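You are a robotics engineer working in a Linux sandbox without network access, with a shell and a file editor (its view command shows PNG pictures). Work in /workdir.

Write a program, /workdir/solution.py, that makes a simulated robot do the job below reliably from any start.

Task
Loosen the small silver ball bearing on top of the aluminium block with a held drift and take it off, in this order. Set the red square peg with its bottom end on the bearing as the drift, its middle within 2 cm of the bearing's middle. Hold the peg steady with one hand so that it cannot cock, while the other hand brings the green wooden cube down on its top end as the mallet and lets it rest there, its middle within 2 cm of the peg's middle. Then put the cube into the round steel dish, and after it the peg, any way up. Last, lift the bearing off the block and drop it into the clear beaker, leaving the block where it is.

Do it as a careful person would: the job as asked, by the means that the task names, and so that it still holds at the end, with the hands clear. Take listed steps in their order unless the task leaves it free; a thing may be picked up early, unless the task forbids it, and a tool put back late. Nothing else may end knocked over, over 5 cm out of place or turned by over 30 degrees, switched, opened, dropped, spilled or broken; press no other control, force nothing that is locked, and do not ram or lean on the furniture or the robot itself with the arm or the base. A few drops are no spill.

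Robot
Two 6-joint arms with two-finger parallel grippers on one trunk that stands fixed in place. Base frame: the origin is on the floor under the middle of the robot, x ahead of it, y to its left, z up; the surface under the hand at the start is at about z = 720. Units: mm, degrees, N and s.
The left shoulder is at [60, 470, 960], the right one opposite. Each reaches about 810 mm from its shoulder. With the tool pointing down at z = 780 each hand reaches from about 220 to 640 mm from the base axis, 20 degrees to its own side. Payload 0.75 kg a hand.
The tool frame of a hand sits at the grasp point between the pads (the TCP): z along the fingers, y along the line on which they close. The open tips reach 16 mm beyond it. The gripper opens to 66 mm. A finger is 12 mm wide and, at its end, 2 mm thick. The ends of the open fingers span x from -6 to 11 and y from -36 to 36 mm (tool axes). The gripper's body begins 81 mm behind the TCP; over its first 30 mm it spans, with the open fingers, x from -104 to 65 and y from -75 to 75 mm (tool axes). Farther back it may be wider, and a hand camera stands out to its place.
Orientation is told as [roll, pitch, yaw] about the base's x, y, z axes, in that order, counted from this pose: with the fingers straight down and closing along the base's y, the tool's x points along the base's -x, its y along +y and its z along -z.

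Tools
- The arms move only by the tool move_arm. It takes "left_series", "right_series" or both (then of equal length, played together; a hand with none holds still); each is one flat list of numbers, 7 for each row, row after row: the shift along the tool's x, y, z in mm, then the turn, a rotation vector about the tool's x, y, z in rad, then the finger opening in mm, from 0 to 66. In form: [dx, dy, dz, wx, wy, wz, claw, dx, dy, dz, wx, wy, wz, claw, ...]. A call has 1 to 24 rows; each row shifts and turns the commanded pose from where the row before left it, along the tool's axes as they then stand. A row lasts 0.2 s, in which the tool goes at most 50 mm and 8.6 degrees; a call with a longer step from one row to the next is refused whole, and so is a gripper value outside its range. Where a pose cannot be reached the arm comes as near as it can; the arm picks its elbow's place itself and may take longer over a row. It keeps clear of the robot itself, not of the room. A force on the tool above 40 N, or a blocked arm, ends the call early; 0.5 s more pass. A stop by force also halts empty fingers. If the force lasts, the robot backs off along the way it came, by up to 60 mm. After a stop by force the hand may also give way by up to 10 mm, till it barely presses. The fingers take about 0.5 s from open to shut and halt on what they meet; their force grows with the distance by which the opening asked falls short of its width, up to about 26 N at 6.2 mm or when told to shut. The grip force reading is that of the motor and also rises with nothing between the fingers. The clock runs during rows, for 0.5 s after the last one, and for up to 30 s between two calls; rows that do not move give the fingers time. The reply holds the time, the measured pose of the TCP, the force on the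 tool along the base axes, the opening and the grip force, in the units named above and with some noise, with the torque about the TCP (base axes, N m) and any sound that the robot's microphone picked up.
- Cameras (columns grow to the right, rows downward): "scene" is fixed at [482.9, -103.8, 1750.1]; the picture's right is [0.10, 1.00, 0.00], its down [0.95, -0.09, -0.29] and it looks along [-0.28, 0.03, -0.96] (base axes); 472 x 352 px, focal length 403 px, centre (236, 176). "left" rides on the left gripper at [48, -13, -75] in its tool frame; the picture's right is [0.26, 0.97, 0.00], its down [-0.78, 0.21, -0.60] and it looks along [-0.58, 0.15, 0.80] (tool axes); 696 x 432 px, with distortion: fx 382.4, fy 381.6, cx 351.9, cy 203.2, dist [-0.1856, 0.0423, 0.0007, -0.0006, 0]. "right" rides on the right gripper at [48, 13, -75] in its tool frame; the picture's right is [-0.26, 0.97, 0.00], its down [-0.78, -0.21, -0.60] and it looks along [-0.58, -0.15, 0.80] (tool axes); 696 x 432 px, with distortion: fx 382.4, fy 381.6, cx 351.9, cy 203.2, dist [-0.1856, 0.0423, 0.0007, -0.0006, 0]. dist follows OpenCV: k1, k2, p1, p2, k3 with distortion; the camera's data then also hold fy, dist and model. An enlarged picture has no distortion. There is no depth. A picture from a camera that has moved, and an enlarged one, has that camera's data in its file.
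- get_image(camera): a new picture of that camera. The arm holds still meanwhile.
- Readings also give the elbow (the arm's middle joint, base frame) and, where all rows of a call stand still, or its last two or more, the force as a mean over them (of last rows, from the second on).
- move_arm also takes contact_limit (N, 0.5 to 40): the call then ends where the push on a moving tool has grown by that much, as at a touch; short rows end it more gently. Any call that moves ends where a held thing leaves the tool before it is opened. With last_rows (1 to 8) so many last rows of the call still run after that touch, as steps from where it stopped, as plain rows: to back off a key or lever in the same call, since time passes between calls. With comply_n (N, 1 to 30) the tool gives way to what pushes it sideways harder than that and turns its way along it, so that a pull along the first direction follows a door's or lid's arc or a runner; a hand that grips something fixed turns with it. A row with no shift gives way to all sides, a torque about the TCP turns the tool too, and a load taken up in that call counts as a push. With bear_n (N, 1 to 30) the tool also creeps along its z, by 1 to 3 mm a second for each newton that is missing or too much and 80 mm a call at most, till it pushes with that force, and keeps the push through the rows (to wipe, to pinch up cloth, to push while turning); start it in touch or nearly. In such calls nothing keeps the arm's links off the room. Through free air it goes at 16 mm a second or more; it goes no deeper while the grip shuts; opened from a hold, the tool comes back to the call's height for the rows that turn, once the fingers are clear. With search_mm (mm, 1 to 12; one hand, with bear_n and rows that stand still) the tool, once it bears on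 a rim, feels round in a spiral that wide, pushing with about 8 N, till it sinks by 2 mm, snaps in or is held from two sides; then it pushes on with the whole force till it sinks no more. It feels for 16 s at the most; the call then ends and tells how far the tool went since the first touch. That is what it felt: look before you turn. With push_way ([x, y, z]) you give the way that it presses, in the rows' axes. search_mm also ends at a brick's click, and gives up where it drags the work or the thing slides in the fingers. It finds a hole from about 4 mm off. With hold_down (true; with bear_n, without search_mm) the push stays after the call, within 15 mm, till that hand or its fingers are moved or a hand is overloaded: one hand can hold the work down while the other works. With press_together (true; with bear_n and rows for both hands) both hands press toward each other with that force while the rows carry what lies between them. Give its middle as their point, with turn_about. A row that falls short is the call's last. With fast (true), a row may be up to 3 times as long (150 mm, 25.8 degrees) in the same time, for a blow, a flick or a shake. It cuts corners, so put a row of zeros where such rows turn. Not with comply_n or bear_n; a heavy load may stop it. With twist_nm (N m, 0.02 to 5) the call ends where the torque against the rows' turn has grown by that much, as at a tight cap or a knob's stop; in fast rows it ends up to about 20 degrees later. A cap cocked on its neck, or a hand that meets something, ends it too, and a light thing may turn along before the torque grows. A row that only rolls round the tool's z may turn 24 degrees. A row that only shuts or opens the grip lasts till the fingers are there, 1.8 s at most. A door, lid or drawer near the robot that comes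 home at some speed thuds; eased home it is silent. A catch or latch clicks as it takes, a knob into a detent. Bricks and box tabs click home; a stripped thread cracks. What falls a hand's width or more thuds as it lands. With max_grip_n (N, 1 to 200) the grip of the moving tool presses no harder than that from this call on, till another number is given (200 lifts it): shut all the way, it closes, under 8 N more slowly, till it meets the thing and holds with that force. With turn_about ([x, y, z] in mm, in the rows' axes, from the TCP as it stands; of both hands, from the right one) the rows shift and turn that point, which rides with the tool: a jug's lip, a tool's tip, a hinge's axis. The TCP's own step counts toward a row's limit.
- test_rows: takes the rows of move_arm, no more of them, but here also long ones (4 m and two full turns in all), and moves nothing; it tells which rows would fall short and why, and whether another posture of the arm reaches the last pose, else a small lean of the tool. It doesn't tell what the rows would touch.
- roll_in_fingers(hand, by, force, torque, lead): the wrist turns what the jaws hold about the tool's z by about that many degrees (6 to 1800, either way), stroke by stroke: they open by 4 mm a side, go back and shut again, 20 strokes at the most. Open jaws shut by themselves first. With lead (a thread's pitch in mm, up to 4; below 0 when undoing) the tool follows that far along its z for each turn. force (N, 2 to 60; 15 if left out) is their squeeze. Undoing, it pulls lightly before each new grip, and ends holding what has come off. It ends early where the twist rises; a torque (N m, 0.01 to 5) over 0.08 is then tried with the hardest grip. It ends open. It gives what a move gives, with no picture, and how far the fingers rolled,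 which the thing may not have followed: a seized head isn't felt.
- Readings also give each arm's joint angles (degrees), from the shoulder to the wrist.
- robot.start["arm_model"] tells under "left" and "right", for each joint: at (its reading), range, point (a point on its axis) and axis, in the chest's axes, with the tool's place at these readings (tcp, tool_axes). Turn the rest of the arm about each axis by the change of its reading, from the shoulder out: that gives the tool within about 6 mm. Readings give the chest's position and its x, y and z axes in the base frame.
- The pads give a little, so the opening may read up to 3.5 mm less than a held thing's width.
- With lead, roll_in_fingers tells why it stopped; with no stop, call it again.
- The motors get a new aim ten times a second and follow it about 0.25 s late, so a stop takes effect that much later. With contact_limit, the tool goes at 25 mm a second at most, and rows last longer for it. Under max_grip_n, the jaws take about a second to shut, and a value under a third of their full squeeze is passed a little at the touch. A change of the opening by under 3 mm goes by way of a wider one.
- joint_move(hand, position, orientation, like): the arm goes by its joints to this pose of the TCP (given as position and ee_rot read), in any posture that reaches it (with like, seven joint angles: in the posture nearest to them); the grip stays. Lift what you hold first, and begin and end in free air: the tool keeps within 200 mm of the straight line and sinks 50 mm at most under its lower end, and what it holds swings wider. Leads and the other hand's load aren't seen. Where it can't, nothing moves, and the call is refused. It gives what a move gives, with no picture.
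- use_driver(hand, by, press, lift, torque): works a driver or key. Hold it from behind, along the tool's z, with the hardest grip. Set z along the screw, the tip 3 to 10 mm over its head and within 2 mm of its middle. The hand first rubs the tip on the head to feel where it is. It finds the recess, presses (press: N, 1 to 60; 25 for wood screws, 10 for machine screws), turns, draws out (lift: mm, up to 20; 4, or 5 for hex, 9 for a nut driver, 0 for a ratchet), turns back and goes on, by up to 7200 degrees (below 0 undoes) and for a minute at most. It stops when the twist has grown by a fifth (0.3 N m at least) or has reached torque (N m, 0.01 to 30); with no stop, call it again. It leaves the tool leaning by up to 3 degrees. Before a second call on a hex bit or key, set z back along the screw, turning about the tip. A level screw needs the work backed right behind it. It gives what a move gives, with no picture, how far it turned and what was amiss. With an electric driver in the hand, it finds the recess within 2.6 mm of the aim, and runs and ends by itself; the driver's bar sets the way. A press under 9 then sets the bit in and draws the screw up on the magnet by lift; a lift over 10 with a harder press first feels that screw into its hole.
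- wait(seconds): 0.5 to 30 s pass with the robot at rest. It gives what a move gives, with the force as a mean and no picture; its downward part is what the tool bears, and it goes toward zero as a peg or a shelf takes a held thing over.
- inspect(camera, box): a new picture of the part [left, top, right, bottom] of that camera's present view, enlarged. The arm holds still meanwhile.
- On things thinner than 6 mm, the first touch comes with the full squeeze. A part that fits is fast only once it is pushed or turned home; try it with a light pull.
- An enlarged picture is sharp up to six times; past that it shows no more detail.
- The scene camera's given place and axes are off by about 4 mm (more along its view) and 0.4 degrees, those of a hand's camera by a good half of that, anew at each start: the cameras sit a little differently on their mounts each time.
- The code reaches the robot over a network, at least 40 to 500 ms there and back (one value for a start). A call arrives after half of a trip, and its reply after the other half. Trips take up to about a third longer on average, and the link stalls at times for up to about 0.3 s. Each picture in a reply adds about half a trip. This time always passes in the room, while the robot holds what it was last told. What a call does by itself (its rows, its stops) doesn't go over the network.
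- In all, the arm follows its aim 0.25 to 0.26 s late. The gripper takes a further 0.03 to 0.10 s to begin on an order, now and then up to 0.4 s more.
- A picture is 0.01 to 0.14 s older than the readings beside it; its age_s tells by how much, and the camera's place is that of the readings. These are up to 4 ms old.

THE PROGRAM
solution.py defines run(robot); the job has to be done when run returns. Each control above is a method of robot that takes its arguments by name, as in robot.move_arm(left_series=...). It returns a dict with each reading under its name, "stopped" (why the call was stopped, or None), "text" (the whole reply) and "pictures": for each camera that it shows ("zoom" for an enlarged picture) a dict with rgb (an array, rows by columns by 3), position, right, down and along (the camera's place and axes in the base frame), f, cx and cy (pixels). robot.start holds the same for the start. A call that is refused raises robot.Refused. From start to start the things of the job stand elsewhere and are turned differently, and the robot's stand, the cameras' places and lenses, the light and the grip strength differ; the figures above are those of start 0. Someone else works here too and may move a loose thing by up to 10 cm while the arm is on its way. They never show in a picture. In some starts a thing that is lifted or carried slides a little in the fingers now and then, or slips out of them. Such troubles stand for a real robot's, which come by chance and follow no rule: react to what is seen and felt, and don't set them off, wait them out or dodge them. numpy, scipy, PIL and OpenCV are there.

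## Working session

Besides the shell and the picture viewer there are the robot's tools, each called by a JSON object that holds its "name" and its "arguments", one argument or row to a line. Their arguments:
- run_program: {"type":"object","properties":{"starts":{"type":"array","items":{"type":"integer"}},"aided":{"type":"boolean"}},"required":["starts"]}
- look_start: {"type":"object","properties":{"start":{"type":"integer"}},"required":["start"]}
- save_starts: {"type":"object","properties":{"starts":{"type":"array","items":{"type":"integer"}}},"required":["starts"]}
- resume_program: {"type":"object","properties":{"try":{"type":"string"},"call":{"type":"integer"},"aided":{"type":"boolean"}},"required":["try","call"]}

Start 0 reads:
time_s: 0.0
left_position: [267.2, 112.7, 1073.7]
left_ee_rot: [0.7, 0.4, -0.1]
left_ft_force: [0.4, 0.7, -0.5]
left_torque: [-0.02, -0.04, 0.0]
left_gripper_width: 66.1
left_grasp_force: 0.1
left_joint angles: [59.9, 11.3, 0.0, 72.8, 0.0, 96.7, 59.7]
left_elbow: [118.0, 367.6, 1242.3]
right_position: [322.6, -145.6, 1025.2]
right_ee_rot: [-0.4, 0.4, 0.1]
right_ft_force: [-0.7, 0.4, -0.4]
right_torque: [-0.04, 0.02, 0.0]
right_gripper_width: 65.9
right_grasp_force: 0.2
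right_joint angles: [51.0, 11.9, 0.0, 81.2, 0.1, 87.5, 50.8]
right_elbow: [135.5, -377.7, 1240.3]
chest position: [-0.0, 0.1, 959.9]
chest axes: [[1.0, -0.0002, 0.0], [0.0002, 1.0, 0.0], [0.0, 0.0, 1.0]]
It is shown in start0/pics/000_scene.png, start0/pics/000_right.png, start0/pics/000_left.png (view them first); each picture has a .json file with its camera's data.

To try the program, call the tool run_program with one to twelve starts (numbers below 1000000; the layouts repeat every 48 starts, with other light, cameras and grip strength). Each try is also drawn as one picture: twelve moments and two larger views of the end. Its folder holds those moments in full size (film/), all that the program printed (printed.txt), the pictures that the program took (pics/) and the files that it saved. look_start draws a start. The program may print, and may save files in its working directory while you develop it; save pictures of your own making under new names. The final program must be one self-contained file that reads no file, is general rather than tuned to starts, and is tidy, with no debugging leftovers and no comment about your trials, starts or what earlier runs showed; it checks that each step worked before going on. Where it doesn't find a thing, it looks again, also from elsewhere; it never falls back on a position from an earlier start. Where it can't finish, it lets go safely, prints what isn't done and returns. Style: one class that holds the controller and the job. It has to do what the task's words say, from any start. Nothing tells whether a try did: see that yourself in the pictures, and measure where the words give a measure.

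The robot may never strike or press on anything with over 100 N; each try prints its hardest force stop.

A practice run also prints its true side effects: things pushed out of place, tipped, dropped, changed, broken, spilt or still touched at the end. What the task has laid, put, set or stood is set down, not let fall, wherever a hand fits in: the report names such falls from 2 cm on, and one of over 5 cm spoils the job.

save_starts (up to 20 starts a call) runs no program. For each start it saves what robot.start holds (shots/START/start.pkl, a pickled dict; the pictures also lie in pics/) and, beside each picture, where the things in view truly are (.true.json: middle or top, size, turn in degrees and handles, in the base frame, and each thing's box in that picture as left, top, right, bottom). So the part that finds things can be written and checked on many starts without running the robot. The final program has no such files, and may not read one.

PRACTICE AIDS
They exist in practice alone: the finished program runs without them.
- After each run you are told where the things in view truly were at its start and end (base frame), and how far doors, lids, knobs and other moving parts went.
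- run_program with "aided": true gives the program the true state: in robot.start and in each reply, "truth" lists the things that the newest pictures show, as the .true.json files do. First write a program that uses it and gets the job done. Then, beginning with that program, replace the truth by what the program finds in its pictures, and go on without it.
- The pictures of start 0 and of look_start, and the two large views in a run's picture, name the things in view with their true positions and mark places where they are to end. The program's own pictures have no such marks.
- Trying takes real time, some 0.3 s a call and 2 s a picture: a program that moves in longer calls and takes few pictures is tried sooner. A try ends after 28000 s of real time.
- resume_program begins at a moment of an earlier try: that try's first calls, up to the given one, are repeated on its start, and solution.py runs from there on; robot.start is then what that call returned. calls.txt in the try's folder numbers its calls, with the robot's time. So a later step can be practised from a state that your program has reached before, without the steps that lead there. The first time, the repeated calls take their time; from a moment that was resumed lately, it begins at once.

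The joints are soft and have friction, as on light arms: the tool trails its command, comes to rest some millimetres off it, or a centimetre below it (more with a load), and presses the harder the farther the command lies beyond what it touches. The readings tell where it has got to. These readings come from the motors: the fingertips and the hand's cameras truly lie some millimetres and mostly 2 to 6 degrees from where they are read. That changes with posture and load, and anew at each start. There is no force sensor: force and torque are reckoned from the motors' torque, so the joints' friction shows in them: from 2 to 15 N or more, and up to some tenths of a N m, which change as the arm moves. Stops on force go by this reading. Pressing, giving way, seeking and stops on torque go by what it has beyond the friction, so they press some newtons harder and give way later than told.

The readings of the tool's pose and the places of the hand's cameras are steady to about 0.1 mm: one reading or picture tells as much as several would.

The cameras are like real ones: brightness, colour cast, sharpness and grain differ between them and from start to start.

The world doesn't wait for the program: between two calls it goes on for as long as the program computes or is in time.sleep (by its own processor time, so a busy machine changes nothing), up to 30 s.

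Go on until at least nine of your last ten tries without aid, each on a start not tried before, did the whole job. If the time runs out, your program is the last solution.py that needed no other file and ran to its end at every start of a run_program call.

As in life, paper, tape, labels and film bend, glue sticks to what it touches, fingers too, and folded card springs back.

```bash
cd /workdir; ls -laR . | head -50; cat start0/pics/*.json; nproc; python3 -c "import cv2, scipy, numpy, sys; print(cv2.__version__, scipy.__version__, numpy.__version__, sys.version)"
```

```text
.:
total 16
drwxr-xr-x  4 agent agent 4096 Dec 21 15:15 .
drwxr-xr-x 22 root  root  4096 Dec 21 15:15 ..
drwxr-xr-x  2 agent agent 4096 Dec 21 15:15 pics
drwxr-xr-x  3 agent agent 4096 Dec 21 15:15 start0

./pics:
total 8
drwxr-xr-x 2 agent agent 4096 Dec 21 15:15 .
drwxr-xr-x 4 agent agent 4096 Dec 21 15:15 ..

./start0:
total 12
drwxr-xr-x 3 agent agent 4096 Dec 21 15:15 .
drwxr-xr-x 4 agent agent 4096 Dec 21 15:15 ..
drwxr-xr-x 2 agent agent 4096 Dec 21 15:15 pics

./start0/pics:
total 924
drwxr-xr-x 2 agent agent   4096 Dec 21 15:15 .
drwxr-xr-x 3 agent agent   4096 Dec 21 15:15 ..
-rw-r--r-- 1 agent agent    271 Jan  1  1970 000_left.json
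-rw-r--r-- 1 agent agent 359922 Jan  1  1970 000_left.png
-rw-r--r-- 1 agent agent    277 Jan  1  1970 000_right.json
-rw-r--r-- 1 agent agent 351122 Jan  1  1970 000_right.png
-rw-r--r-- 1 agent agent    196 Jan  1  1970 000_scene.json
-rw-r--r-- 1 agent agent 211607 Jan  1  1970 000_scene.png
{"position": [220.1, 99.4, 1148.5], "right": [-0.2541, 0.9671, 0.0131], "down": [0.78, 0.1968, 0.594], "along": [0.5718, 0.1612, -0.8044], "f": 382.4, "cx": 351.9, "cy": 203.2, "fy": 381.6, "dist": [-0.1856, 0.0423, 0.0007, -0.0006, 0], "model": "radial", "age_s": 0.047}{"position": [275.6, -131.9, 1100.3], "right": [0.2549, 0.9669, -0.0089], "down": [0.7803, -0.2003, 0.5925], "along": [0.5711, -0.158, -0.8055], "f": 382.4, "cx": 351.9, "cy": 203.2, "fy": 381.6, "dist": [-0.1856, 0.0423, 0.0007, -0.0006, 0], "model": "radial", "age_s": 0.025}{"position": [482.9, -103.8, 1750.1], "right": [0.0966, 0.9953, 0.0], "down": [0.9539, -0.0926, -0.2854], "along": [-0.2841, 0.0276, -0.9584], "f": 402.6, "cx": 236.0, "cy": 176.0, "age_s": 0.091}2
4.12.0 1.16.1 2.3.5 3.13.15 (main, Aug  5 2026, 12:25:43) [GCC 15.3.0]
```

View /workdir/start0/pics/000_scene.png

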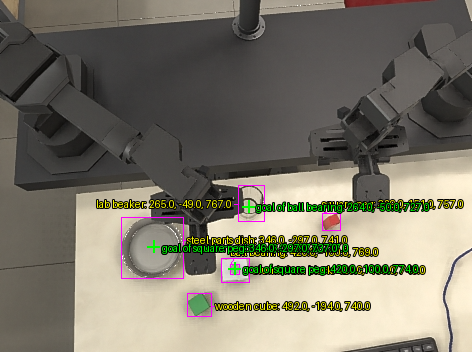

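View /workdir/start0/pics/000_right.png

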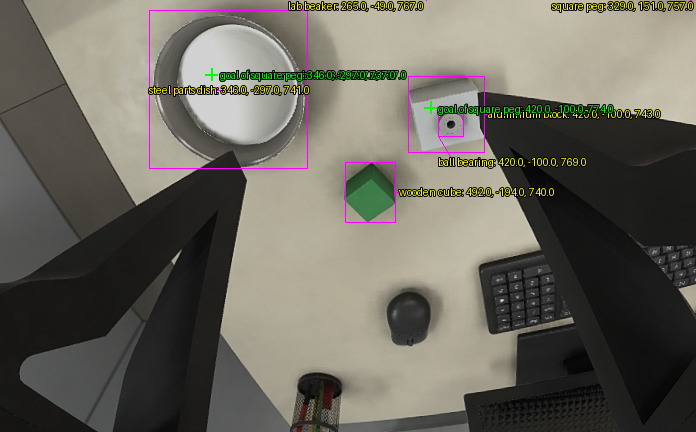

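View /workdir/start0/pics/000_left.png

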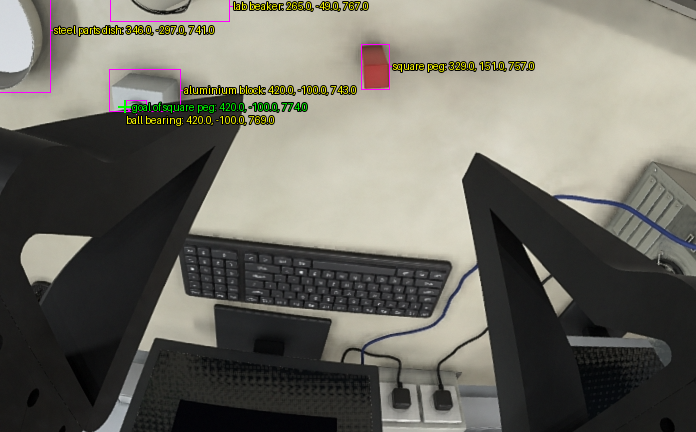

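{"name": "save_starts", "arguments": {
  "starts": [0,1,2,3,4,5,6,7,8,9,10,11,12,13,14,15,16,17,18,19]
}}

```text
shots/0: start.pkl, pics/000_scene.true.json, pics/000_right.true.json, pics/000_left.true.json
shots/1: start.pkl, pics/000_scene.true.json, pics/000_right.true.json, pics/000_left.true.json
shots/2: start.pkl, pics/000_scene.true.json, pics/000_right.true.json, pics/000_left.true.json
shots/3: start.pkl, pics/000_scene.true.json, pics/000_right.true.json, pics/000_left.true.json
shots/4: start.pkl, pics/000_scene.true.json, pics/000_right.true.json, pics/000_left.true.json
shots/5: start.pkl, pics/000_scene.true.json, pics/000_right.true.json, pics/000_left.true.json
shots/6: start.pkl, pics/000_scene.true.json, pics/000_right.true.json, pics/000_left.true.json
shots/7: start.pkl, pics/000_scene.true.json, pics/000_right.true.json, pics/000_left.true.json
shots/8: start.pkl, pics/000_scene.true.json, pics/000_right.true.json, pics/000_left.true.json
shots/9: start.pkl, pics/000_scene.true.json, pics/000_right.true.json, pics/000_left.true.json
shots/10: start.pkl, pics/000_scene.true.json, pics/000_right.true.json, pics/000_left.true.json
shots/11: start.pkl, pics/000_scene.true.json, pics/000_right.true.json, pics/000_left.true.json
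shots/12: start.pkl, pics/000_scene.true.json, pics/000_right.true.json, pics/000_left.true.json
shots/13: start.pkl, pics/000_scene.true.json, pics/000_right.true.json, pics/000_left.true.json
shots/14: start.pkl, pics/000_scene.true.json, pics/000_right.true.json, pics/000_left.true.json
shots/15: start.pkl, pics/000_scene.true.json, pics/000_right.true.json, pics/000_left.true.json
shots/16: start.pkl, pics/000_scene.true.json, pics/000_right.true.json, pics/000_left.true.json
shots/17: start.pkl, pics/000_scene.true.json, pics/000_right.true.json, pics/000_left.true.json
shots/18: start.pkl, pics/000_scene.true.json, pics/000_right.true.json, pics/000_left.true.json
shots/19: start.pkl, pics/000_scene.true.json, pics/000_right.true.json, pics/000_left.true.json
```

```bash
cd /workdir; ls -R shots/0; cat shots/0/pics/000_scene.true.json; echo; python3 -c "
import pickle
d=pickle.load(open('shots/0/start.pkl','rb'))
for k,v in d.items():
    if k=='pictures':
        for c,p in v.items(): print(c,{a:(b if a!='rgb' else b.shape) for a,b in p.items()})
    else: print(k,':',v)
"
```

```text
shots/0:
pics
start.pkl

shots/0/pics:
000_left.json
000_left.png
000_left.true.json
000_right.json
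000_right.png
000_right.true.json
000_scene.json
000_scene.png
000_scene.true.json
{"time_s": 0.0, "things": [{"name": "square peg", "centre": [329.0, 151.0, 757.0], "size": [24.0, 24.0, 75.0], "yaw": -165.0, "tilt": 0, "foot_top_z": [720.0, 795.0], "box": [322, 213, 340, 230]}, {"name": "ball bearing", "centre": [420.0, -100.0, 769.0], "size": [22.0, 22.0, 7.0], "yaw": -90.0, "tilt": 0, "foot_top_z": [766.0, 773.0], "box": [230, 264, 239, 274]}, {"name": "wooden cube", "centre": [492.0, -194.0, 740.0], "size": [40.0, 40.0, 40.0], "yaw": -63.0, "tilt": 0, "foot_top_z": [720.0, 760.0], "box": [187, 293, 211, 316]}, {"name": "steel parts dish", "centre": [346.0, -297.0, 741.0], "size": [150.0, 146.0, 42.0], "yaw": -156.0, "tilt": 0, "foot_top_z": [720.0, 762.0], "box": [121, 217, 183, 278]}, {"name": "lab beaker", "centre": [265.0, -49.0, 767.0], "size": [75.0, 71.0, 95.0], "yaw": -141.0, "tilt": 0, "foot_top_z": [720.0, 815.0], "box": [238, 185, 264, 221]}, {"name": "aluminium block", "centre": [420.0, -100.0, 743.0], "size": [62.0, 50.0, 46.0], "yaw": -90.0, "tilt": 0, "foot_top_z": [720.0, 766.0], "box": [221, 258, 249, 282]}]}
stopped : None
text : time_s: 0.0
left_position: [267.2, 112.7, 1073.7]
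left_ee_rot: [0.7, 0.4, -0.1]
left_ft_force: [0.4, 0.7, -0.5]
left_torque: [-0.02, -0.04, 0.0]
left_gripper_width: 66.1
left_grasp_force: 0.1
left_joint angles: [59.9, 11.3, 0.0, 72.8, 0.0, 96.7, 59.7]
left_elbow: [118.0, 367.6, 1242.3]
right_position: [322.6, -145.6, 1025.2]
right_ee_rot: [-0.4, 0.4, 0.1]
right_ft_force: [-0.7, 0.4, -0.4]
right_torque: [-0.04, 0.02, 0.0]
right_gripper_width: 65.9
right_grasp_force: 0.2
right_joint angles: [51.0, 11.9, 0.0, 81.2, 0.1, 87.5, 50.8]
right_elbow: [135.5, -377.7, 1240.3]
chest position: [-0.0, 0.1, 959.9]
chest axes: [[1.0, -0.0002, 0.0], [0.0002, 1.0, 0.0], [0.0, 0.0, 1.0]]
time_s : 0.0
left_position : [267.2, 112.7, 1073.7]
left_ee_rot : [0.7, 0.4, -0.1]
left_ft_force : [0.4, 0.7, -0.5]
left_torque : [-0.02, -0.04, 0.0]
left_gripper_width : 66.1
left_grasp_force : 0.1
left_joint angles : [59.9, 11.3, 0.0, 72.8, 0.0, 96.7, 59.7]
left_elbow : [118.0, 367.6, 1242.3]
right_position : [322.6, -145.6, 1025.2]
right_ee_rot : [-0.4, 0.4, 0.1]
right_ft_force : [-0.7, 0.4, -0.4]
right_torque : [-0.04, 0.02, 0.0]
right_gripper_width : 65.9
right_grasp_force : 0.2
right_joint angles : [51.0, 11.9, 0.0, 81.2, 0.1, 87.5, 50.8]
right_elbow : [135.5, -377.7, 1240.3]
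chest position : [-0.0, 0.1, 959.9]
chest axes : [[1.0, -0.0002, 0.0], [0.0002, 1.0, 0.0], [0.0, 0.0, 1.0]]
scene {'position': array([ 482.9, -103.8, 1750.1]), 'right': array([0.0966, 0.9953, 0.    ]), 'down': array([ 0.9539, -0.0926, -0.2854]), 'along': array([-0.2841,  0.0276, -0.9584]), 'f': 402.6, 'cx': 236.0, 'cy': 176.0, 'age_s': 0.091, 'rgb': (352, 472, 3)}
right {'position': array([ 275.6, -131.9, 1100.3]), 'right': array([ 0.2549,  0.9669, -0.0089]), 'down': array([ 0.7803, -0.2003,  0.5925]), 'along': array([ 0.5711, -0.158 , -0.8055]), 'f': 382.4, 'cx': 351.9, 'cy': 203.2, 'fy': 381.6, 'dist': array([-0.1856,  0.0423,  0.0007, -0.0006,  0.    ]), 'model': 'radial', 'age_s': 0.025, 'rgb': (432, 696, 3)}
left {'position': array([ 220.1,   99.4, 1148.5]), 'right': array([-0.2541,  0.9671,  0.0131]), 'down': array([0.78  , 0.1968, 0.594 ]), 'along': array([ 0.5718,  0.1612, -0.8044]), 'f': 382.4, 'cx': 351.9, 'cy': 203.2, 'fy': 381.6, 'dist': array([-0.1856,  0.0423,  0.0007, -0.0006,  0.    ]), 'model': 'radial', 'age_s': 0.047, 'rgb': (432, 696, 3)}
arm_model : {'left': {'at': [59.86, 11.3, 0.0, 72.76, 0.03, 96.74, 59.74], 'range': [[-175.0, 175.0], [-104.0, 70.0], [0.0, 0.0], [2.0, 178.0], [-175.0, 175.0], [-105.0, 126.0], [-175.0, 175.0]], 'point': [[60.0, 470.0, -48.0], [60.0, 470.0, 0.0], [60.0, 470.0, 0.0], [118.8, 368.6, 282.5], [218.7, 196.6, 303.2], [268.7, 110.6, 313.6], [267.9, 111.8, 208.8]], 'axis': [[0.0, 0.0, -1.0], [0.8648, 0.5021, 0.0], [0.0, 0.0, 0.0], [0.8648, 0.5021, 0.0], [-0.4994, 0.8602, -0.1035], [0.8648, 0.5021, -0.0005], [0.0074, -0.0118, 0.9999]], 'slides': [False, False, False, False, False, False, False], 'tcp': [267.3, 113.0, 113.8], 'tool_axes': [[-1.0, 0.0013, 0.0067], [0.0014, 0.9999, 0.0118], [-0.0067, 0.0118, -0.9999]]}, 'right':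 {'at': [50.96, 11.87, 0.0, 81.25, 0.11, 87.5, 50.82], 'range': [[-175.0, 175.0], [-104.0, 70.0], [0.0, 0.0], [2.0, 178.0], [-175.0, 175.0], [-105.0, 126.0], [-175.0, 175.0]], 'point': [[60.0, -470.0, -48.1], [60.0, -470.0, 0.0], [60.0, -470.0, 0.0], [135.6, -376.8, 281.3], [261.4, -221.7, 270.5], [324.3, -144.1, 265.0], [323.4, -144.9, 160.3]], 'axis': [[0.0, 0.0, 1.0], [-0.7767, 0.6299, 0.0], [0.0, 0.0, 0.0], [-0.7767, 0.6299, 0.0], [0.6289, 0.7755, -0.0544], [-0.7766, 0.63, 0.0019], [-0.0083, -0.0071, -0.9999]], 'slides': [False, False, False, False, False, False, False], 'tcp': [322.7, -145.6, 65.3], 'tool_axes': [[-1.0, -0.0016, 0.0075], [-0.0016, 1.0, -0.0071], [-0.0075, -0.0071, -0.9999]]}}
```

{"name": "save_starts", "arguments": {
  "starts": [20,21,22,23,24,25,26,27,28,29,30,31,32,33,34,35,36,37,38,39]
}}

```text
shots/20: start.pkl, pics/000_scene.true.json, pics/000_right.true.json, pics/000_left.true.json
shots/21: start.pkl, pics/000_scene.true.json, pics/000_right.true.json, pics/000_left.true.json
shots/22: start.pkl, pics/000_scene.true.json, pics/000_right.true.json, pics/000_left.true.json
shots/23: start.pkl, pics/000_scene.true.json, pics/000_right.true.json, pics/000_left.true.json
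shots/24: start.pkl, pics/000_scene.true.json, pics/000_right.true.json, pics/000_left.true.json
shots/25: start.pkl, pics/000_scene.true.json, pics/000_right.true.json, pics/000_left.true.json
shots/26: start.pkl, pics/000_scene.true.json, pics/000_right.true.json, pics/000_left.true.json
shots/27: start.pkl, pics/000_scene.true.json, pics/000_right.true.json, pics/000_left.true.json
shots/28: start.pkl, pics/000_scene.true.json, pics/000_right.true.json, pics/000_left.true.json
shots/29: start.pkl, pics/000_scene.true.json, pics/000_right.true.json, pics/000_left.true.json
shots/30: start.pkl, pics/000_scene.true.json, pics/000_right.true.json, pics/000_left.true.json
shots/31: start.pkl, pics/000_scene.true.json, pics/000_right.true.json, pics/000_left.true.json
shots/32: start.pkl, pics/000_scene.true.json, pics/000_right.true.json, pics/000_left.true.json
shots/33: start.pkl, pics/000_scene.true.json, pics/000_right.true.json, pics/000_left.true.json
shots/34: start.pkl, pics/000_scene.true.json, pics/000_right.true.json, pics/000_left.true.json
shots/35: start.pkl, pics/000_scene.true.json, pics/000_right.true.json, pics/000_left.true.json
shots/36: start.pkl, pics/000_scene.true.json, pics/000_right.true.json, pics/000_left.true.json
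shots/37: start.pkl, pics/000_scene.true.json, pics/000_right.true.json, pics/000_left.true.json
shots/38: start.pkl, pics/000_scene.true.json, pics/000_right.true.json, pics/000_left.true.json
shots/39: start.pkl, pics/000_scene.true.json, pics/000_right.true.json, pics/000_left.true.json
```

{"name": "save_starts", "arguments": {
  "starts": [40,41,42,43,44,45,46,47,48,49,50,51,52,53,54,55,56,57,58,59]
}}

```text
shots/40: start.pkl, pics/000_scene.true.json, pics/000_right.true.json, pics/000_left.true.json
shots/41: start.pkl, pics/000_scene.true.json, pics/000_right.true.json, pics/000_left.true.json
shots/42: start.pkl, pics/000_scene.true.json, pics/000_right.true.json, pics/000_left.true.json
shots/43: start.pkl, pics/000_scene.true.json, pics/000_right.true.json, pics/000_left.true.json
shots/44: start.pkl, pics/000_scene.true.json, pics/000_right.true.json, pics/000_left.true.json
shots/45: start.pkl, pics/000_scene.true.json, pics/000_right.true.json, pics/000_left.true.json
shots/46: start.pkl, pics/000_scene.true.json, pics/000_right.true.json, pics/000_left.true.json
shots/47: start.pkl, pics/000_scene.true.json, pics/000_right.true.json, pics/000_left.true.json
shots/48: start.pkl, pics/000_scene.true.json, pics/000_right.true.json, pics/000_left.true.json
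shots/49: start.pkl, pics/000_scene.true.json, pics/000_right.true.json, pics/000_left.true.json
shots/50: start.pkl, pics/000_scene.true.json, pics/000_right.true.json, pics/000_left.true.json
shots/51: start.pkl, pics/000_scene.true.json, pics/000_right.true.json, pics/000_left.true.json
shots/52: start.pkl, pics/000_scene.true.json, pics/000_right.true.json, pics/000_left.true.json
shots/53: start.pkl, pics/000_scene.true.json, pics/000_right.true.json, pics/000_left.true.json
shots/54: start.pkl, pics/000_scene.true.json, pics/000_right.true.json, pics/000_left.true.json
shots/55: start.pkl, pics/000_scene.true.json, pics/000_right.true.json, pics/000_left.true.json
shots/56: start.pkl, pics/000_scene.true.json, pics/000_right.true.json, pics/000_left.true.json
shots/57: start.pkl, pics/000_scene.true.json, pics/000_right.true.json, pics/000_left.true.json
shots/58: start.pkl, pics/000_scene.true.json, pics/000_right.true.json, pics/000_left.true.json
shots/59: start.pkl, pics/000_scene.true.json, pics/000_right.true.json, pics/000_left.true.json
```

```bash
cd /workdir; mkdir -p dev; cat > dev/tab.py <<'E'
import json,pickle,numpy as np
for s in range(60):
    T={}
    for c in ['scene','left','right']:
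        for t in json.load(open(f'shots/{s}/pics/000_{c}.true.json'))['things']:
            T.setdefault(t['name'],t)
    d=pickle.load(open(f'shots/{s}/start.pkl','rb'))
    o=f'{s:2d} '
    for n in ['square peg','wooden cube','aluminium block','ball bearing','steel parts dish','lab beaker']:
        t=T.get(n)
        o+= (f"{n.split()[-1]}({t['centre'][0]:.0f},{t['centre'][1]:.0f},y{t['yaw']:.0f},{'x'.join(str(int(v)) for v in t['size'])}) " if t else n+' -- ')
    o+= str([t['foot_top_z'][0] for t in T.values()][0])+' '+str([n for n in T if n not in ['square peg','wooden cube','aluminium block','ball bearing','steel parts dish','lab beaker']])
    print(o)
for s in range(0,60,4):
    d=pickle.load(open(f'shots/{s}/start.pkl','rb'))
    print(s,d['left_position'],d['right_position'],d['chest position'],d['scene']['position'],d['scene']['along'],d['scene']['f'],d['left']['f'],d['left']['dist'])
E
python3 dev/tab.py
python3 -c "
from PIL import Image
for k in range(3):
    W=Image.new('RGB',(472*4,352*4))
    for i in range(16):
        W.paste(Image.open(f'shots/{k*16+i}/pics/000_scene.png'),(472*(i%4),352*(i//4)))
    W.save(f'dev/m{k}.png')
"
```

```text
 0 peg(329,151,y-165,24x24x75) cube(492,-194,y-63,40x40x40) block(420,-100,y-90,62x50x46) bearing(420,-100,y-90,22x22x7) dish(346,-297,y-156,150x146x42) beaker(265,-49,y-141,75x71x95) 720.0 []
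 1 peg(529,158,y-50,24x24x75) cube(573,-292,y77,40x40x40) block(470,0,y-90,62x50x46) bearing(470,0,y-90,22x22x7) dish(308,-146,y-101,150x146x42) beaker(349,30,y-145,75x71x95) 720.0 []
 2 peg(363,132,y96,24x24x75) cube(484,-209,y-62,40x40x40) block(420,-50,y-90,62x50x46) bearing(420,-50,y-90,22x22x7) dish(276,-253,y-17,150x146x42) beaker(246,59,y-18,75x71x95) 720.0 []
 3 peg(394,-60,y-44,24x24x75) cube(500,-338,y-133,40x40x40) block(470,-100,y-90,62x50x46) bearing(470,-100,y-90,22x22x7) dish(353,-372,y140,150x146x42) beaker(288,-47,y-69,75x71x95) 720.0 []
 4 peg(466,81,y-43,24x24x75) cube(474,-332,y-23,40x40x40) block(420,-50,y-90,62x50x46) bearing(420,-50,y-90,22x22x7) dish(296,-232,y-105,150x146x42) beaker(283,204,y-114,75x71x95) 720.0 []
 5 peg(310,21,y-155,24x24x75) cube(401,-190,y82,40x40x40) block(420,-50,y-90,62x50x46) bearing(420,-50,y-90,22x22x7) dish(271,-101,y3,150x146x42) beaker(410,180,y-134,75x71x95) 720.0 []
 6 peg(463,65,y77,24x24x75) cube(435,-226,y140,40x40x40) block(420,0,y-90,62x50x46) bearing(420,0,y-90,22x22x7) dish(286,-146,y-146,150x146x42) beaker(342,237,y-155,75x71x95) 720.0 []
 7 peg(495,132,y99,24x24x75) cube(452,-83,y49,40x40x40) block(370,-50,y-90,62x50x46) bearing(370,-50,y-90,22x22x7) dish(331,-254,y-40,150x146x42) beaker(216,125,y75,75x71x95) 720.0 []
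 8 peg(417,28,y-51,24x24x75) cube(499,-169,y-87,40x40x40) block(370,-50,y-90,62x50x46) bearing(370,-50,y-90,22x22x7) dish(286,-264,y94,150x146x42) beaker(391,145,y-63,75x71x95) 720.0 ['keyboard']
 9 peg(493,209,y29,24x24x75) cube(479,-346,y-108,40x40x40) block(420,-50,y-90,62x50x46) bearing(420,-50,y-90,22x22x7) dish(260,-84,y95,150x146x42) beaker(341,96,y86,75x71x95) 720.0 []
10 peg(513,36,y16,24x24x75) cube(484,-297,y59,40x40x40) block(470,-50,y-90,62x50x46) bearing(470,-50,y-90,22x22x7) dish(308,-103,y-113,150x146x42) beaker(276,154,y-65,75x71x95) 720.0 []
11 peg(545,82,y135,24x24x75) cube(549,-220,y-132,40x40x40) block(470,-50,y-90,62x50x46) bearing(470,-50,y-90,22x22x7) dish(364,-296,y40,150x146x42) beaker(447,184,y-6,75x71x95) 720.0 []
12 peg(436,161,y-42,24x24x75) cube(445,-196,y46,40x40x40) block(420,-50,y-90,62x50x46) bearing(420,-50,y-90,22x22x7) dish(295,-171,y-82,150x146x42) beaker(306,46,y141,75x71x95) 720.0 ['computer mouse']
13 peg(454,120,y125,24x24x75) cube(493,-191,y-123,40x40x40) block(470,0,y-90,62x50x46) bearing(470,0,y-90,22x22x7) dish(304,-217,y133,150x146x42) beaker(310,132,y165,75x71x95) 720.0 []
14 peg(339,140,y151,24x24x75) cube(496,-194,y166,40x40x40) block(470,0,y-90,62x50x46) bearing(470,0,y-90,22x22x7) dish(301,-45,y-174,150x146x42) beaker(308,249,y29,75x71x95) 720.0 []
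15 peg(342,-3,y151,24x24x75) cube(424,-145,y-176,40x40x40) block(420,-50,y-90,62x50x46) bearing(420,-50,y-90,22x22x7) dish(295,-263,y81,150x146x42) beaker(417,150,y-158,75x71x95) 720.0 []
16 peg(461,189,y-127,24x24x75) cube(342,-149,y157,40x40x40) block(420,0,y-90,62x50x46) bearing(420,0,y-90,22x22x7) dish(271,-278,y90,150x146x42) beaker(318,202,y-101,75x71x95) 720.0 []
17 peg(385,41,y140,24x24x75) cube(508,-263,y17,40x40x40) block(470,-50,y-90,62x50x46) bearing(470,-50,y-90,22x22x7) dish(292,-213,y-102,150x146x42) beaker(368,159,y7,75x71x95) 720.0 []
18 peg(568,122,y-109,24x24x75) cube(533,-204,y105,40x40x40) block(470,-50,y-90,62x50x46) bearing(470,-50,y-90,22x22x7) dish(330,-150,y80,150x146x42) beaker(342,158,y-16,75x71x95) 720.0 []
19 peg(474,14,y105,24x24x75) cube(418,-362,y119,40x40x40) block(420,-100,y-90,62x50x46) bearing(420,-100,y-90,22x22x7) dish(329,-225,y-91,150x146x42) beaker(268,-61,y-77,75x71x95) 720.0 []
20 peg(549,251,y152,24x24x75) cube(467,-219,y-29,40x40x40) block(470,0,y-90,62x50x46) bearing(470,0,y-90,22x22x7) dish(304,-139,y4,150x146x42) beaker(279,71,y-137,75x71x95) 720.0 []
21 peg(596,75,y101,24x24x75) cube(483,-171,y143,40x40x40) block(470,-50,y-90,62x50x46) bearing(470,-50,y-90,22x22x7) dish(316,-286,y94,150x146x42) beaker(410,224,y180,75x71x95) 720.0 []
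22 peg(404,127,y116,24x24x75) cube(452,-279,y-31,40x40x40) block(420,-50,y-90,62x50x46) bearing(420,-50,y-90,22x22x7) dish(270,-334,y-38,150x146x42) beaker(312,100,y105,75x71x95) 720.0 []
23 peg(323,-30,y44,24x24x75) cube(498,-216,y-64,40x40x40) block(370,-100,y-90,62x50x46) bearing(370,-100,y-90,22x22x7) dish(278,-241,y12,150x146x42) beaker(252,150,y-122,75x71x95) 720.0 ['computer mouse', 'keyboard']
24 peg(460,97,y-83,24x24x75) cube(524,-292,y-180,40x40x40) block(420,-50,y-90,62x50x46) bearing(420,-50,y-90,22x22x7) dish(346,-194,y-82,150x146x42) beaker(267,110,y-95,75x71x95) 720.0 []
25 peg(321,18,y100,24x24x75) cube(501,-342,y-169,40x40x40) block(420,-50,y-90,62x50x46) bearing(420,-50,y-90,22x22x7) dish(303,-142,y-85,150x146x42) beaker(236,191,y-177,75x71x95) 720.0 []
26 peg(497,205,y-98,24x24x75) cube(509,-308,y82,40x40x40) block(470,-50,y-90,62x50x46) bearing(470,-50,y-90,22x22x7) dish(362,-255,y-103,150x146x42) beaker(426,106,y74,75x71x95) 720.0 []
27 peg(548,49,y-133,24x24x75) cube(459,-356,y-135,40x40x40) block(420,-100,y-90,62x50x46) bearing(420,-100,y-90,22x22x7) dish(312,-237,y-11,150x146x42) beaker(330,49,y-133,75x71x95) 720.0 []
28 peg(468,187,y141,24x24x75) cube(450,-317,y-134,40x40x40) block(420,-50,y-90,62x50x46) bearing(420,-50,y-90,22x22x7) dish(312,-238,y103,150x146x42) beaker(331,196,y48,75x71x95) 720.0 []
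29 peg(495,217,y139,24x24x75) cube(505,-218,y9,40x40x40) block(420,-50,y-90,62x50x46) bearing(420,-50,y-90,22x22x7) dish(307,-292,y-143,150x146x42) beaker(279,29,y114,75x71x95) 720.0 ['computer mouse']
30 peg(465,141,y156,24x24x75) cube(561,-306,y134,40x40x40) block(470,-50,y-90,62x50x46) bearing(470,-50,y-90,22x22x7) dish(334,-272,y67,150x146x42) beaker(268,55,y-119,75x71x95) 720.0 []
31 peg(526,50,y-62,24x24x75) cube(543,-253,y-111,40x40x40) block(420,-50,y-90,62x50x46) bearing(420,-50,y-90,22x22x7) dish(278,-203,y41,150x146x42) beaker(252,64,y-73,75x71x95) 720.0 ['computer mouse']
32 peg(447,203,y26,24x24x75) cube(531,-84,y-148,40x40x40) block(470,0,y-90,62x50x46) bearing(470,0,y-90,22x22x7) dish(304,-149,y-152,150x146x42) beaker(303,73,y7,75x71x95) 720.0 []
33 peg(613,141,y64,24x24x75) cube(572,-198,y-65,40x40x40) block(520,50,y-90,62x50x46) bearing(520,50,y-90,22x22x7) dish(347,-144,y73,150x146x42) beaker(405,164,y135,75x71x95) 720.0 ['log book', 'computer tower']
34 peg(588,153,y2,24x24x75) cube(588,-252,y-81,40x40x40) block(470,0,y-90,62x50x46) bearing(470,0,y-90,22x22x7) dish(362,-140,y-106,150x146x42) beaker(363,34,y-90,75x71x95) 720.0 []
35 peg(478,18,y31,24x24x75) cube(556,-130,y141,40x40x40) block(470,-100,y-90,62x50x46) bearing(470,-100,y-90,22x22x7) dish(294,-234,y-10,150x146x42) beaker(302,164,y-61,75x71x95) 720.0 []
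36 peg(417,69,y-8,24x24x75) cube(526,-106,y36,40x40x40) block(420,-50,y-90,62x50x46) bearing(420,-50,y-90,22x22x7) dish(308,-290,y61,150x146x42) beaker(258,65,y-121,75x71x95) 720.0 ['computer mouse']
37 peg(358,83,y26,24x24x75) cube(564,-222,y-34,40x40x40) block(470,0,y-90,62x50x46) bearing(470,0,y-90,22x22x7) dish(304,-237,y41,150x146x42) beaker(405,167,y133,75x71x95) 720.0 []
38 peg(373,168,y59,24x24x75) cube(459,-361,y-180,40x40x40) block(420,-50,y-90,62x50x46) bearing(420,-50,y-90,22x22x7) dish(306,-328,y148,150x146x42) beaker(307,7,y-68,75x71x95) 720.0 []
39 peg(355,71,y77,24x24x75) cube(550,-226,y1,40x40x40) block(470,0,y-90,62x50x46) bearing(470,0,y-90,22x22x7) dish(302,-128,y-179,150x146x42) beaker(273,123,y142,75x71x95) 720.0 []Traceback (most recent call last):
  File "/workdir/dev/tab.py", line 12, in <module>
    o+= str([t['foot_top_z'][0] for t in T.values()][0])+' '+str([n for n in T if n not in ['square peg','wooden cube','aluminium block','ball bearing','steel parts dish','lab beaker']])
             ~^^^^^^^^^^^^^^
KeyError: 'foot_top_z'
```

View /workdir/dev/m0.png

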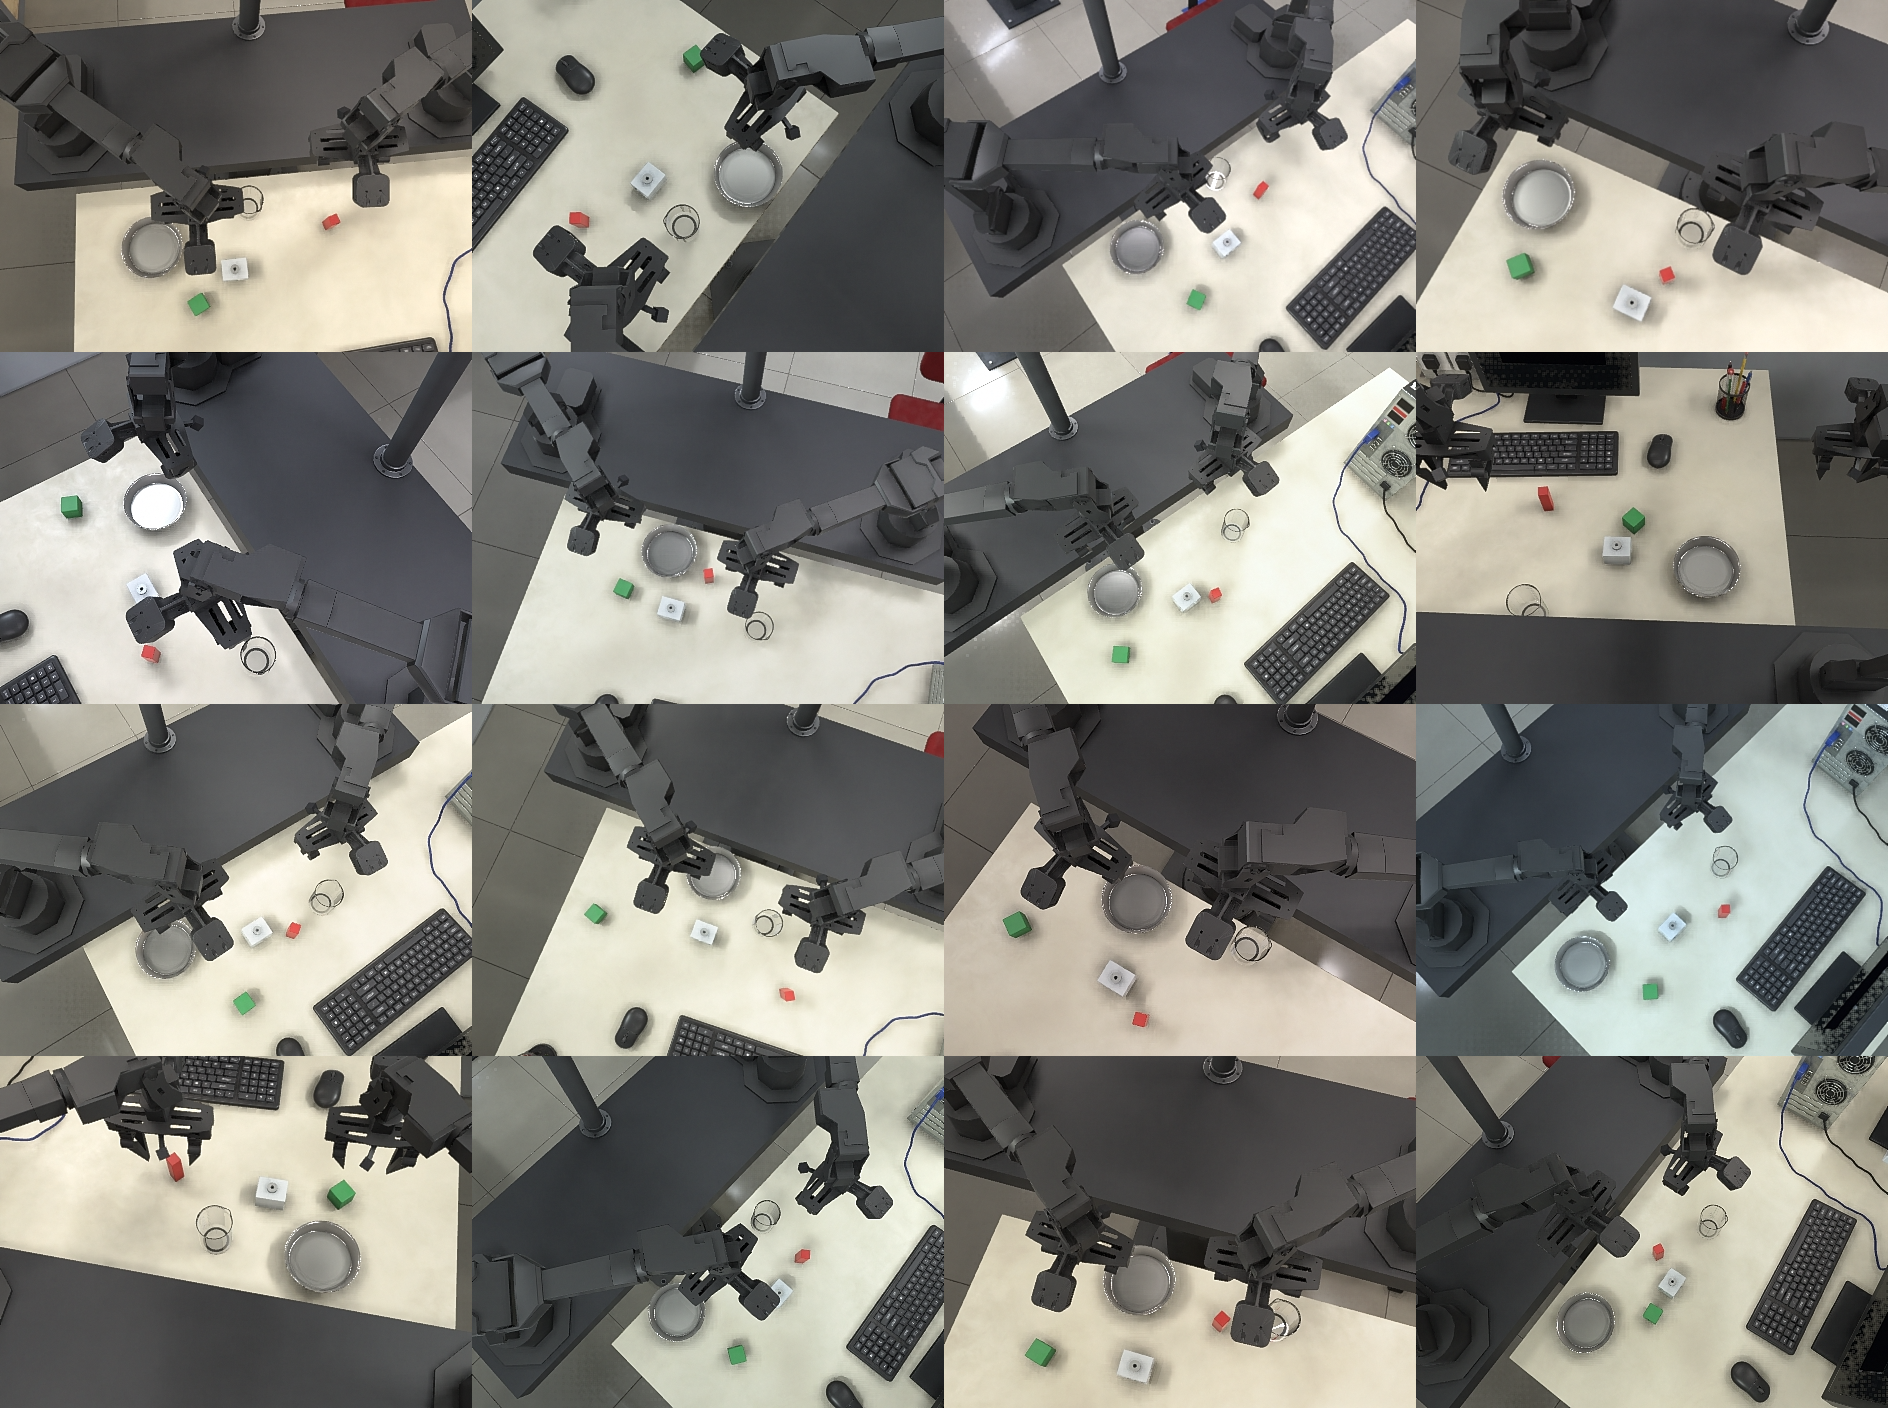

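```bash
cd /workdir; sed -i "s/o+= str(\[t\['foot_top_z'\]\[0\] for t in T.values()\]\[0\])+' '+/o+=/; s/for s in range(60):/for s in range(40,60):/" dev/tab.py; python3 dev/tab.py; cat shots/40/pics/000_scene.true.json; python3 -c "
import json,glob
seen={}
for f in glob.glob('shots/*/pics/*.true.json'):
    for t in json.load(open(f))['things']:
        seen.setdefault(t['name'],t)
for n,t in seen.items(): print(t)
"
```

```text
40 peg(436,259,y139,24x24x75) cube(508,-307,y-11,40x40x40) block(470,0,y-90,62x50x46) bearing(470,0,y-90,22x22x7) dish(309,-127,y49,150x146x42) beaker(323,42,y102,75x71x95) ['video lead', 'keyboard']
41 peg(526,-68,y95,24x24x75) cube(555,-235,y24,40x40x40) block(470,-100,y-90,62x50x46) bearing(470,-100,y-90,22x22x7) dish(307,-249,y-89,150x146x42) beaker(385,116,y-46,75x71x95) []
42 peg(478,94,y-113,24x24x75) cube(486,-177,y-83,40x40x40) block(420,-50,y-90,62x50x46) bearing(420,-50,y-90,22x22x7) dish(287,-85,y16,150x146x42) beaker(250,202,y2,75x71x95) []
43 peg(359,67,y19,24x24x75) cube(547,-241,y-131,40x40x40) block(470,0,y-90,62x50x46) bearing(470,0,y-90,22x22x7) dish(307,-285,y100,150x146x42) beaker(352,194,y1,75x71x95) []
44 peg(444,194,y126,24x24x75) cube(519,-190,y9,40x40x40) block(470,0,y-90,62x50x46) bearing(470,0,y-90,22x22x7) dish(323,-240,y143,150x146x42) beaker(391,106,y119,75x71x95) []
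45 peg(335,37,y-7,24x24x75) cube(477,-150,y-24,40x40x40) block(420,-50,y-90,62x50x46) bearing(420,-50,y-90,22x22x7) dish(317,-251,y-15,150x146x42) beaker(341,166,y131,75x71x95) []
46 peg(422,124,y67,24x24x75) cube(505,-358,y-41,40x40x40) block(420,-50,y-90,62x50x46) bearing(420,-50,y-90,22x22x7) dish(278,-139,y107,150x146x42) beaker(258,162,y-48,75x71x95) []
47 peg(475,-32,y23,24x24x75) cube(468,-180,y54,40x40x40) block(420,-50,y-90,62x50x46) bearing(420,-50,y-90,22x22x7) dish(276,-177,y38,150x146x42) beaker(295,160,y-39,75x71x95) []
48 peg(329,151,y-165,24x24x75) cube(492,-194,y-63,40x40x40) block(420,-100,y-90,62x50x46) bearing(420,-100,y-90,22x22x7) dish(346,-297,y-156,150x146x42) beaker(265,-49,y-141,75x71x95) []
49 peg(529,158,y-51,24x24x75) cube(573,-292,y77,40x40x40) block(470,0,y-90,62x50x46) bearing(470,0,y-90,22x22x7) dish(308,-146,y-101,150x146x42) beaker(349,30,y-145,75x71x95) ['log book', 'computer tower']
50 peg(363,132,y96,24x24x75) cube(484,-209,y-62,40x40x40) block(420,-50,y-90,62x50x46) bearing(420,-50,y-90,22x22x7) dish(276,-253,y-17,150x146x42) beaker(246,59,y-18,75x71x95) []
51 peg(394,-60,y-44,24x24x75) cube(500,-338,y-133,40x40x40) block(470,-100,y-90,62x50x46) bearing(470,-100,y-90,22x22x7) dish(353,-372,y140,150x146x42) beaker(288,-47,y-69,75x71x95) []
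52 peg(466,81,y-43,24x24x75) cube(474,-332,y-23,40x40x40) block(420,-50,y-90,62x50x46) bearing(420,-50,y-90,22x22x7) dish(296,-232,y-105,150x146x42) beaker(283,204,y-114,75x71x95) ['computer mouse']
53 peg(310,21,y-155,24x24x75) cube(401,-190,y82,40x40x40) block(420,-50,y-90,62x50x46) bearing(420,-50,y-90,22x22x7) dish(271,-101,y3,150x146x42) beaker(410,180,y-134,75x71x95) []
54 peg(463,65,y77,24x24x75) cube(435,-226,y140,40x40x40) block(420,0,y-90,62x50x46) bearing(420,0,y-90,22x22x7) dish(286,-146,y-146,150x146x42) beaker(342,237,y-155,75x71x95) []
55 peg(495,132,y99,24x24x75) cube(452,-83,y49,40x40x40) block(370,-50,y-90,62x50x46) bearing(370,-50,y-90,22x22x7) dish(331,-254,y-40,150x146x42) beaker(216,125,y75,75x71x95) []
56 peg(417,28,y-51,24x24x75) cube(499,-169,y-87,40x40x40) block(370,-50,y-90,62x50x46) bearing(370,-50,y-90,22x22x7) dish(286,-264,y94,150x146x42) beaker(391,145,y-63,75x71x95) ['keyboard']
57 peg(493,209,y29,24x24x75) cube(479,-346,y-108,40x40x40) block(420,-50,y-90,62x50x46) bearing(420,-50,y-90,22x22x7) dish(260,-84,y95,150x146x42) beaker(341,96,y86,75x71x95) []
58 peg(513,36,y16,24x24x75) cube(484,-297,y59,40x40x40) block(470,-50,y-90,62x50x46) bearing(470,-50,y-90,22x22x7) dish(308,-103,y-113,150x146x42) beaker(276,154,y-65,75x71x95) []
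59 peg(545,82,y135,24x24x75) cube(549,-220,y-132,40x40x40) block(470,-50,y-90,62x50x46) bearing(470,-50,y-90,22x22x7) dish(364,-296,y40,150x146x42) beaker(447,184,y-6,75x71x95) ['computer tower']
{"time_s": 0.0, "things": [{"name": "square peg", "centre": [436.0, 259.0, 757.0], "size": [24.0, 24.0, 75.0], "yaw": 139.0, "tilt": 0, "foot_top_z": [720.0, 795.0], "box": [207, 296, 220, 314]}, {"name": "ball bearing", "centre": [470.0, 0.0, 769.0], "size": [22.0, 22.0, 7.0], "yaw": -90.0, "tilt": 0, "foot_top_z": [766.0, 773.0], "box": [150, 204, 160, 213]}, {"name": "wooden cube", "centre": [508.0, -307.0, 740.0], "size": [40.0, 40.0, 40.0], "yaw": -11.0, "tilt": 0, "foot_top_z": [720.0, 760.0], "box": [85, 94, 108, 117]}, {"name": "steel parts dish", "centre": [309.0, -127.0, 741.0], "size": [150.0, 146.0, 42.0], "yaw": 49.0, "tilt": 0, "foot_top_z": [720.0, 762.0], "box": [166, 106, 227, 165]}, {"name": "lab beaker", "centre": [323.0, 42.0, 767.0], "size": [75.0, 71.0, 95.0], "yaw": 102.0, "tilt": 0, "foot_top_z": [720.0, 815.0], "box": [203, 183, 234, 216]}, {"name": "aluminium block", "centre": [470.0, 0.0, 743.0], "size": [62.0, 50.0, 46.0], "yaw": -90.0, "tilt": 0, "foot_top_z": [720.0, 766.0], "box": [141, 193, 173, 226]}, {"name": "video lead", "centre": [666.0, 507.0, 755.0], "corners": [[922.0, 360.0, 777.0], [441.0, 649.0, 900.0], [447.0, 613.0, 872.0], [922.0, 360.0, 777.0]], "top_z": 900.0}, {"name": "keyboard", "centre": [750.0, 240.0, 733.0], "size": [440.0, 135.0, 26.0], "yaw": -87.0, "tilt": 0, "foot_top_z": [720.0, 746.0], "box": [24, 256, 121, 352]}]}{'name': 'square peg', 'centre': [394.0, -60.0, 757.0], 'size': [24.0, 24.0, 75.0], 'yaw': -44.0, 'tilt': 0, 'foot_top_z': [720.0, 795.0], 'box': [243, 266, 259, 285]}
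{'name': 'ball bearing', 'centre': [470.0, -100.0, 769.0], 'size': [22.0, 22.0, 7.0], 'yaw': -90.0, 'tilt': 0, 'foot_top_z': [766.0, 773.0], 'box': [210, 297, 222, 309]}
{'name': 'wooden cube', 'centre': [500.0, -338.0, 740.0], 'size': [40.0, 40.0, 40.0], 'yaw': -133.0, 'tilt': 0, 'foot_top_z': [720.0, 760.0], 'box': [90, 253, 119, 280]}
{'name': 'steel parts dish', 'centre': [353.0, -372.0, 741.0], 'size': [150.0, 146.0, 42.0], 'yaw': 140.0, 'tilt': 0, 'foot_top_z': [720.0, 762.0], 'box': [86, 160, 158, 229]}
{'name': 'lab beaker', 'centre': [288.0, -47.0, 767.0], 'size': [75.0, 71.0, 95.0], 'yaw': -69.0, 'tilt': 0, 'foot_top_z': [720.0, 815.0], 'box': [259, 208, 299, 250]}
{'name': 'aluminium block', 'centre': [470.0, -100.0, 743.0], 'size': [62.0, 50.0, 46.0], 'yaw': -90.0, 'tilt': 0, 'foot_top_z': [720.0, 766.0], 'box': [197, 284, 235, 321]}
{'name': 'keyboard', 'centre': [650.0, 190.0, 733.0], 'size': [440.0, 135.0, 26.0], 'yaw': -87.0, 'tilt': 0, 'foot_top_z': [720.0, 746.0], 'box': [258, 290, 443, 352]}
{'name': 'computer mouse', 'centre': [670.0, -190.0, 739.0], 'size': [63.0, 112.0, 38.0], 'yaw': -98.0, 'tilt': 0, 'foot_top_z': [720.0, 758.0], 'box': [264, 0, 289, 10]}
{'name': 'log book', 'centre': [558.0, 910.0, 1060.0], 'size': [300.0, 165.0, 9.0], 'yaw': -88.0, 'tilt': 0, 'foot_top_z': [1055.0, 1064.0]}
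{'name': 'computer tower', 'centre': [560.0, 912.0, 888.0], 'size': [417.0, 182.0, 335.0], 'yaw': -90.0, 'tilt': 0, 'foot_top_z': [720.0, 1055.0]}
{'name': 'video lead', 'centre': [666.0, 507.0, 755.0], 'corners': [[922.0, 360.0, 777.0], [441.0, 649.0, 900.0], [447.0, 613.0, 872.0], [922.0, 360.0, 777.0]], 'top_z': 900.0}Traceback (most recent call last):
  File "/workdir/dev/tab.py", line 16, in <module>
    print(s,d['left_position'],d['right_position'],d['chest position'],d['scene']['position'],d['scene']['along'],d['scene']['f'],d['left']['f'],d['left']['dist'])
                                                                       ~^^^^^^^^^
KeyError: 'scene'
```

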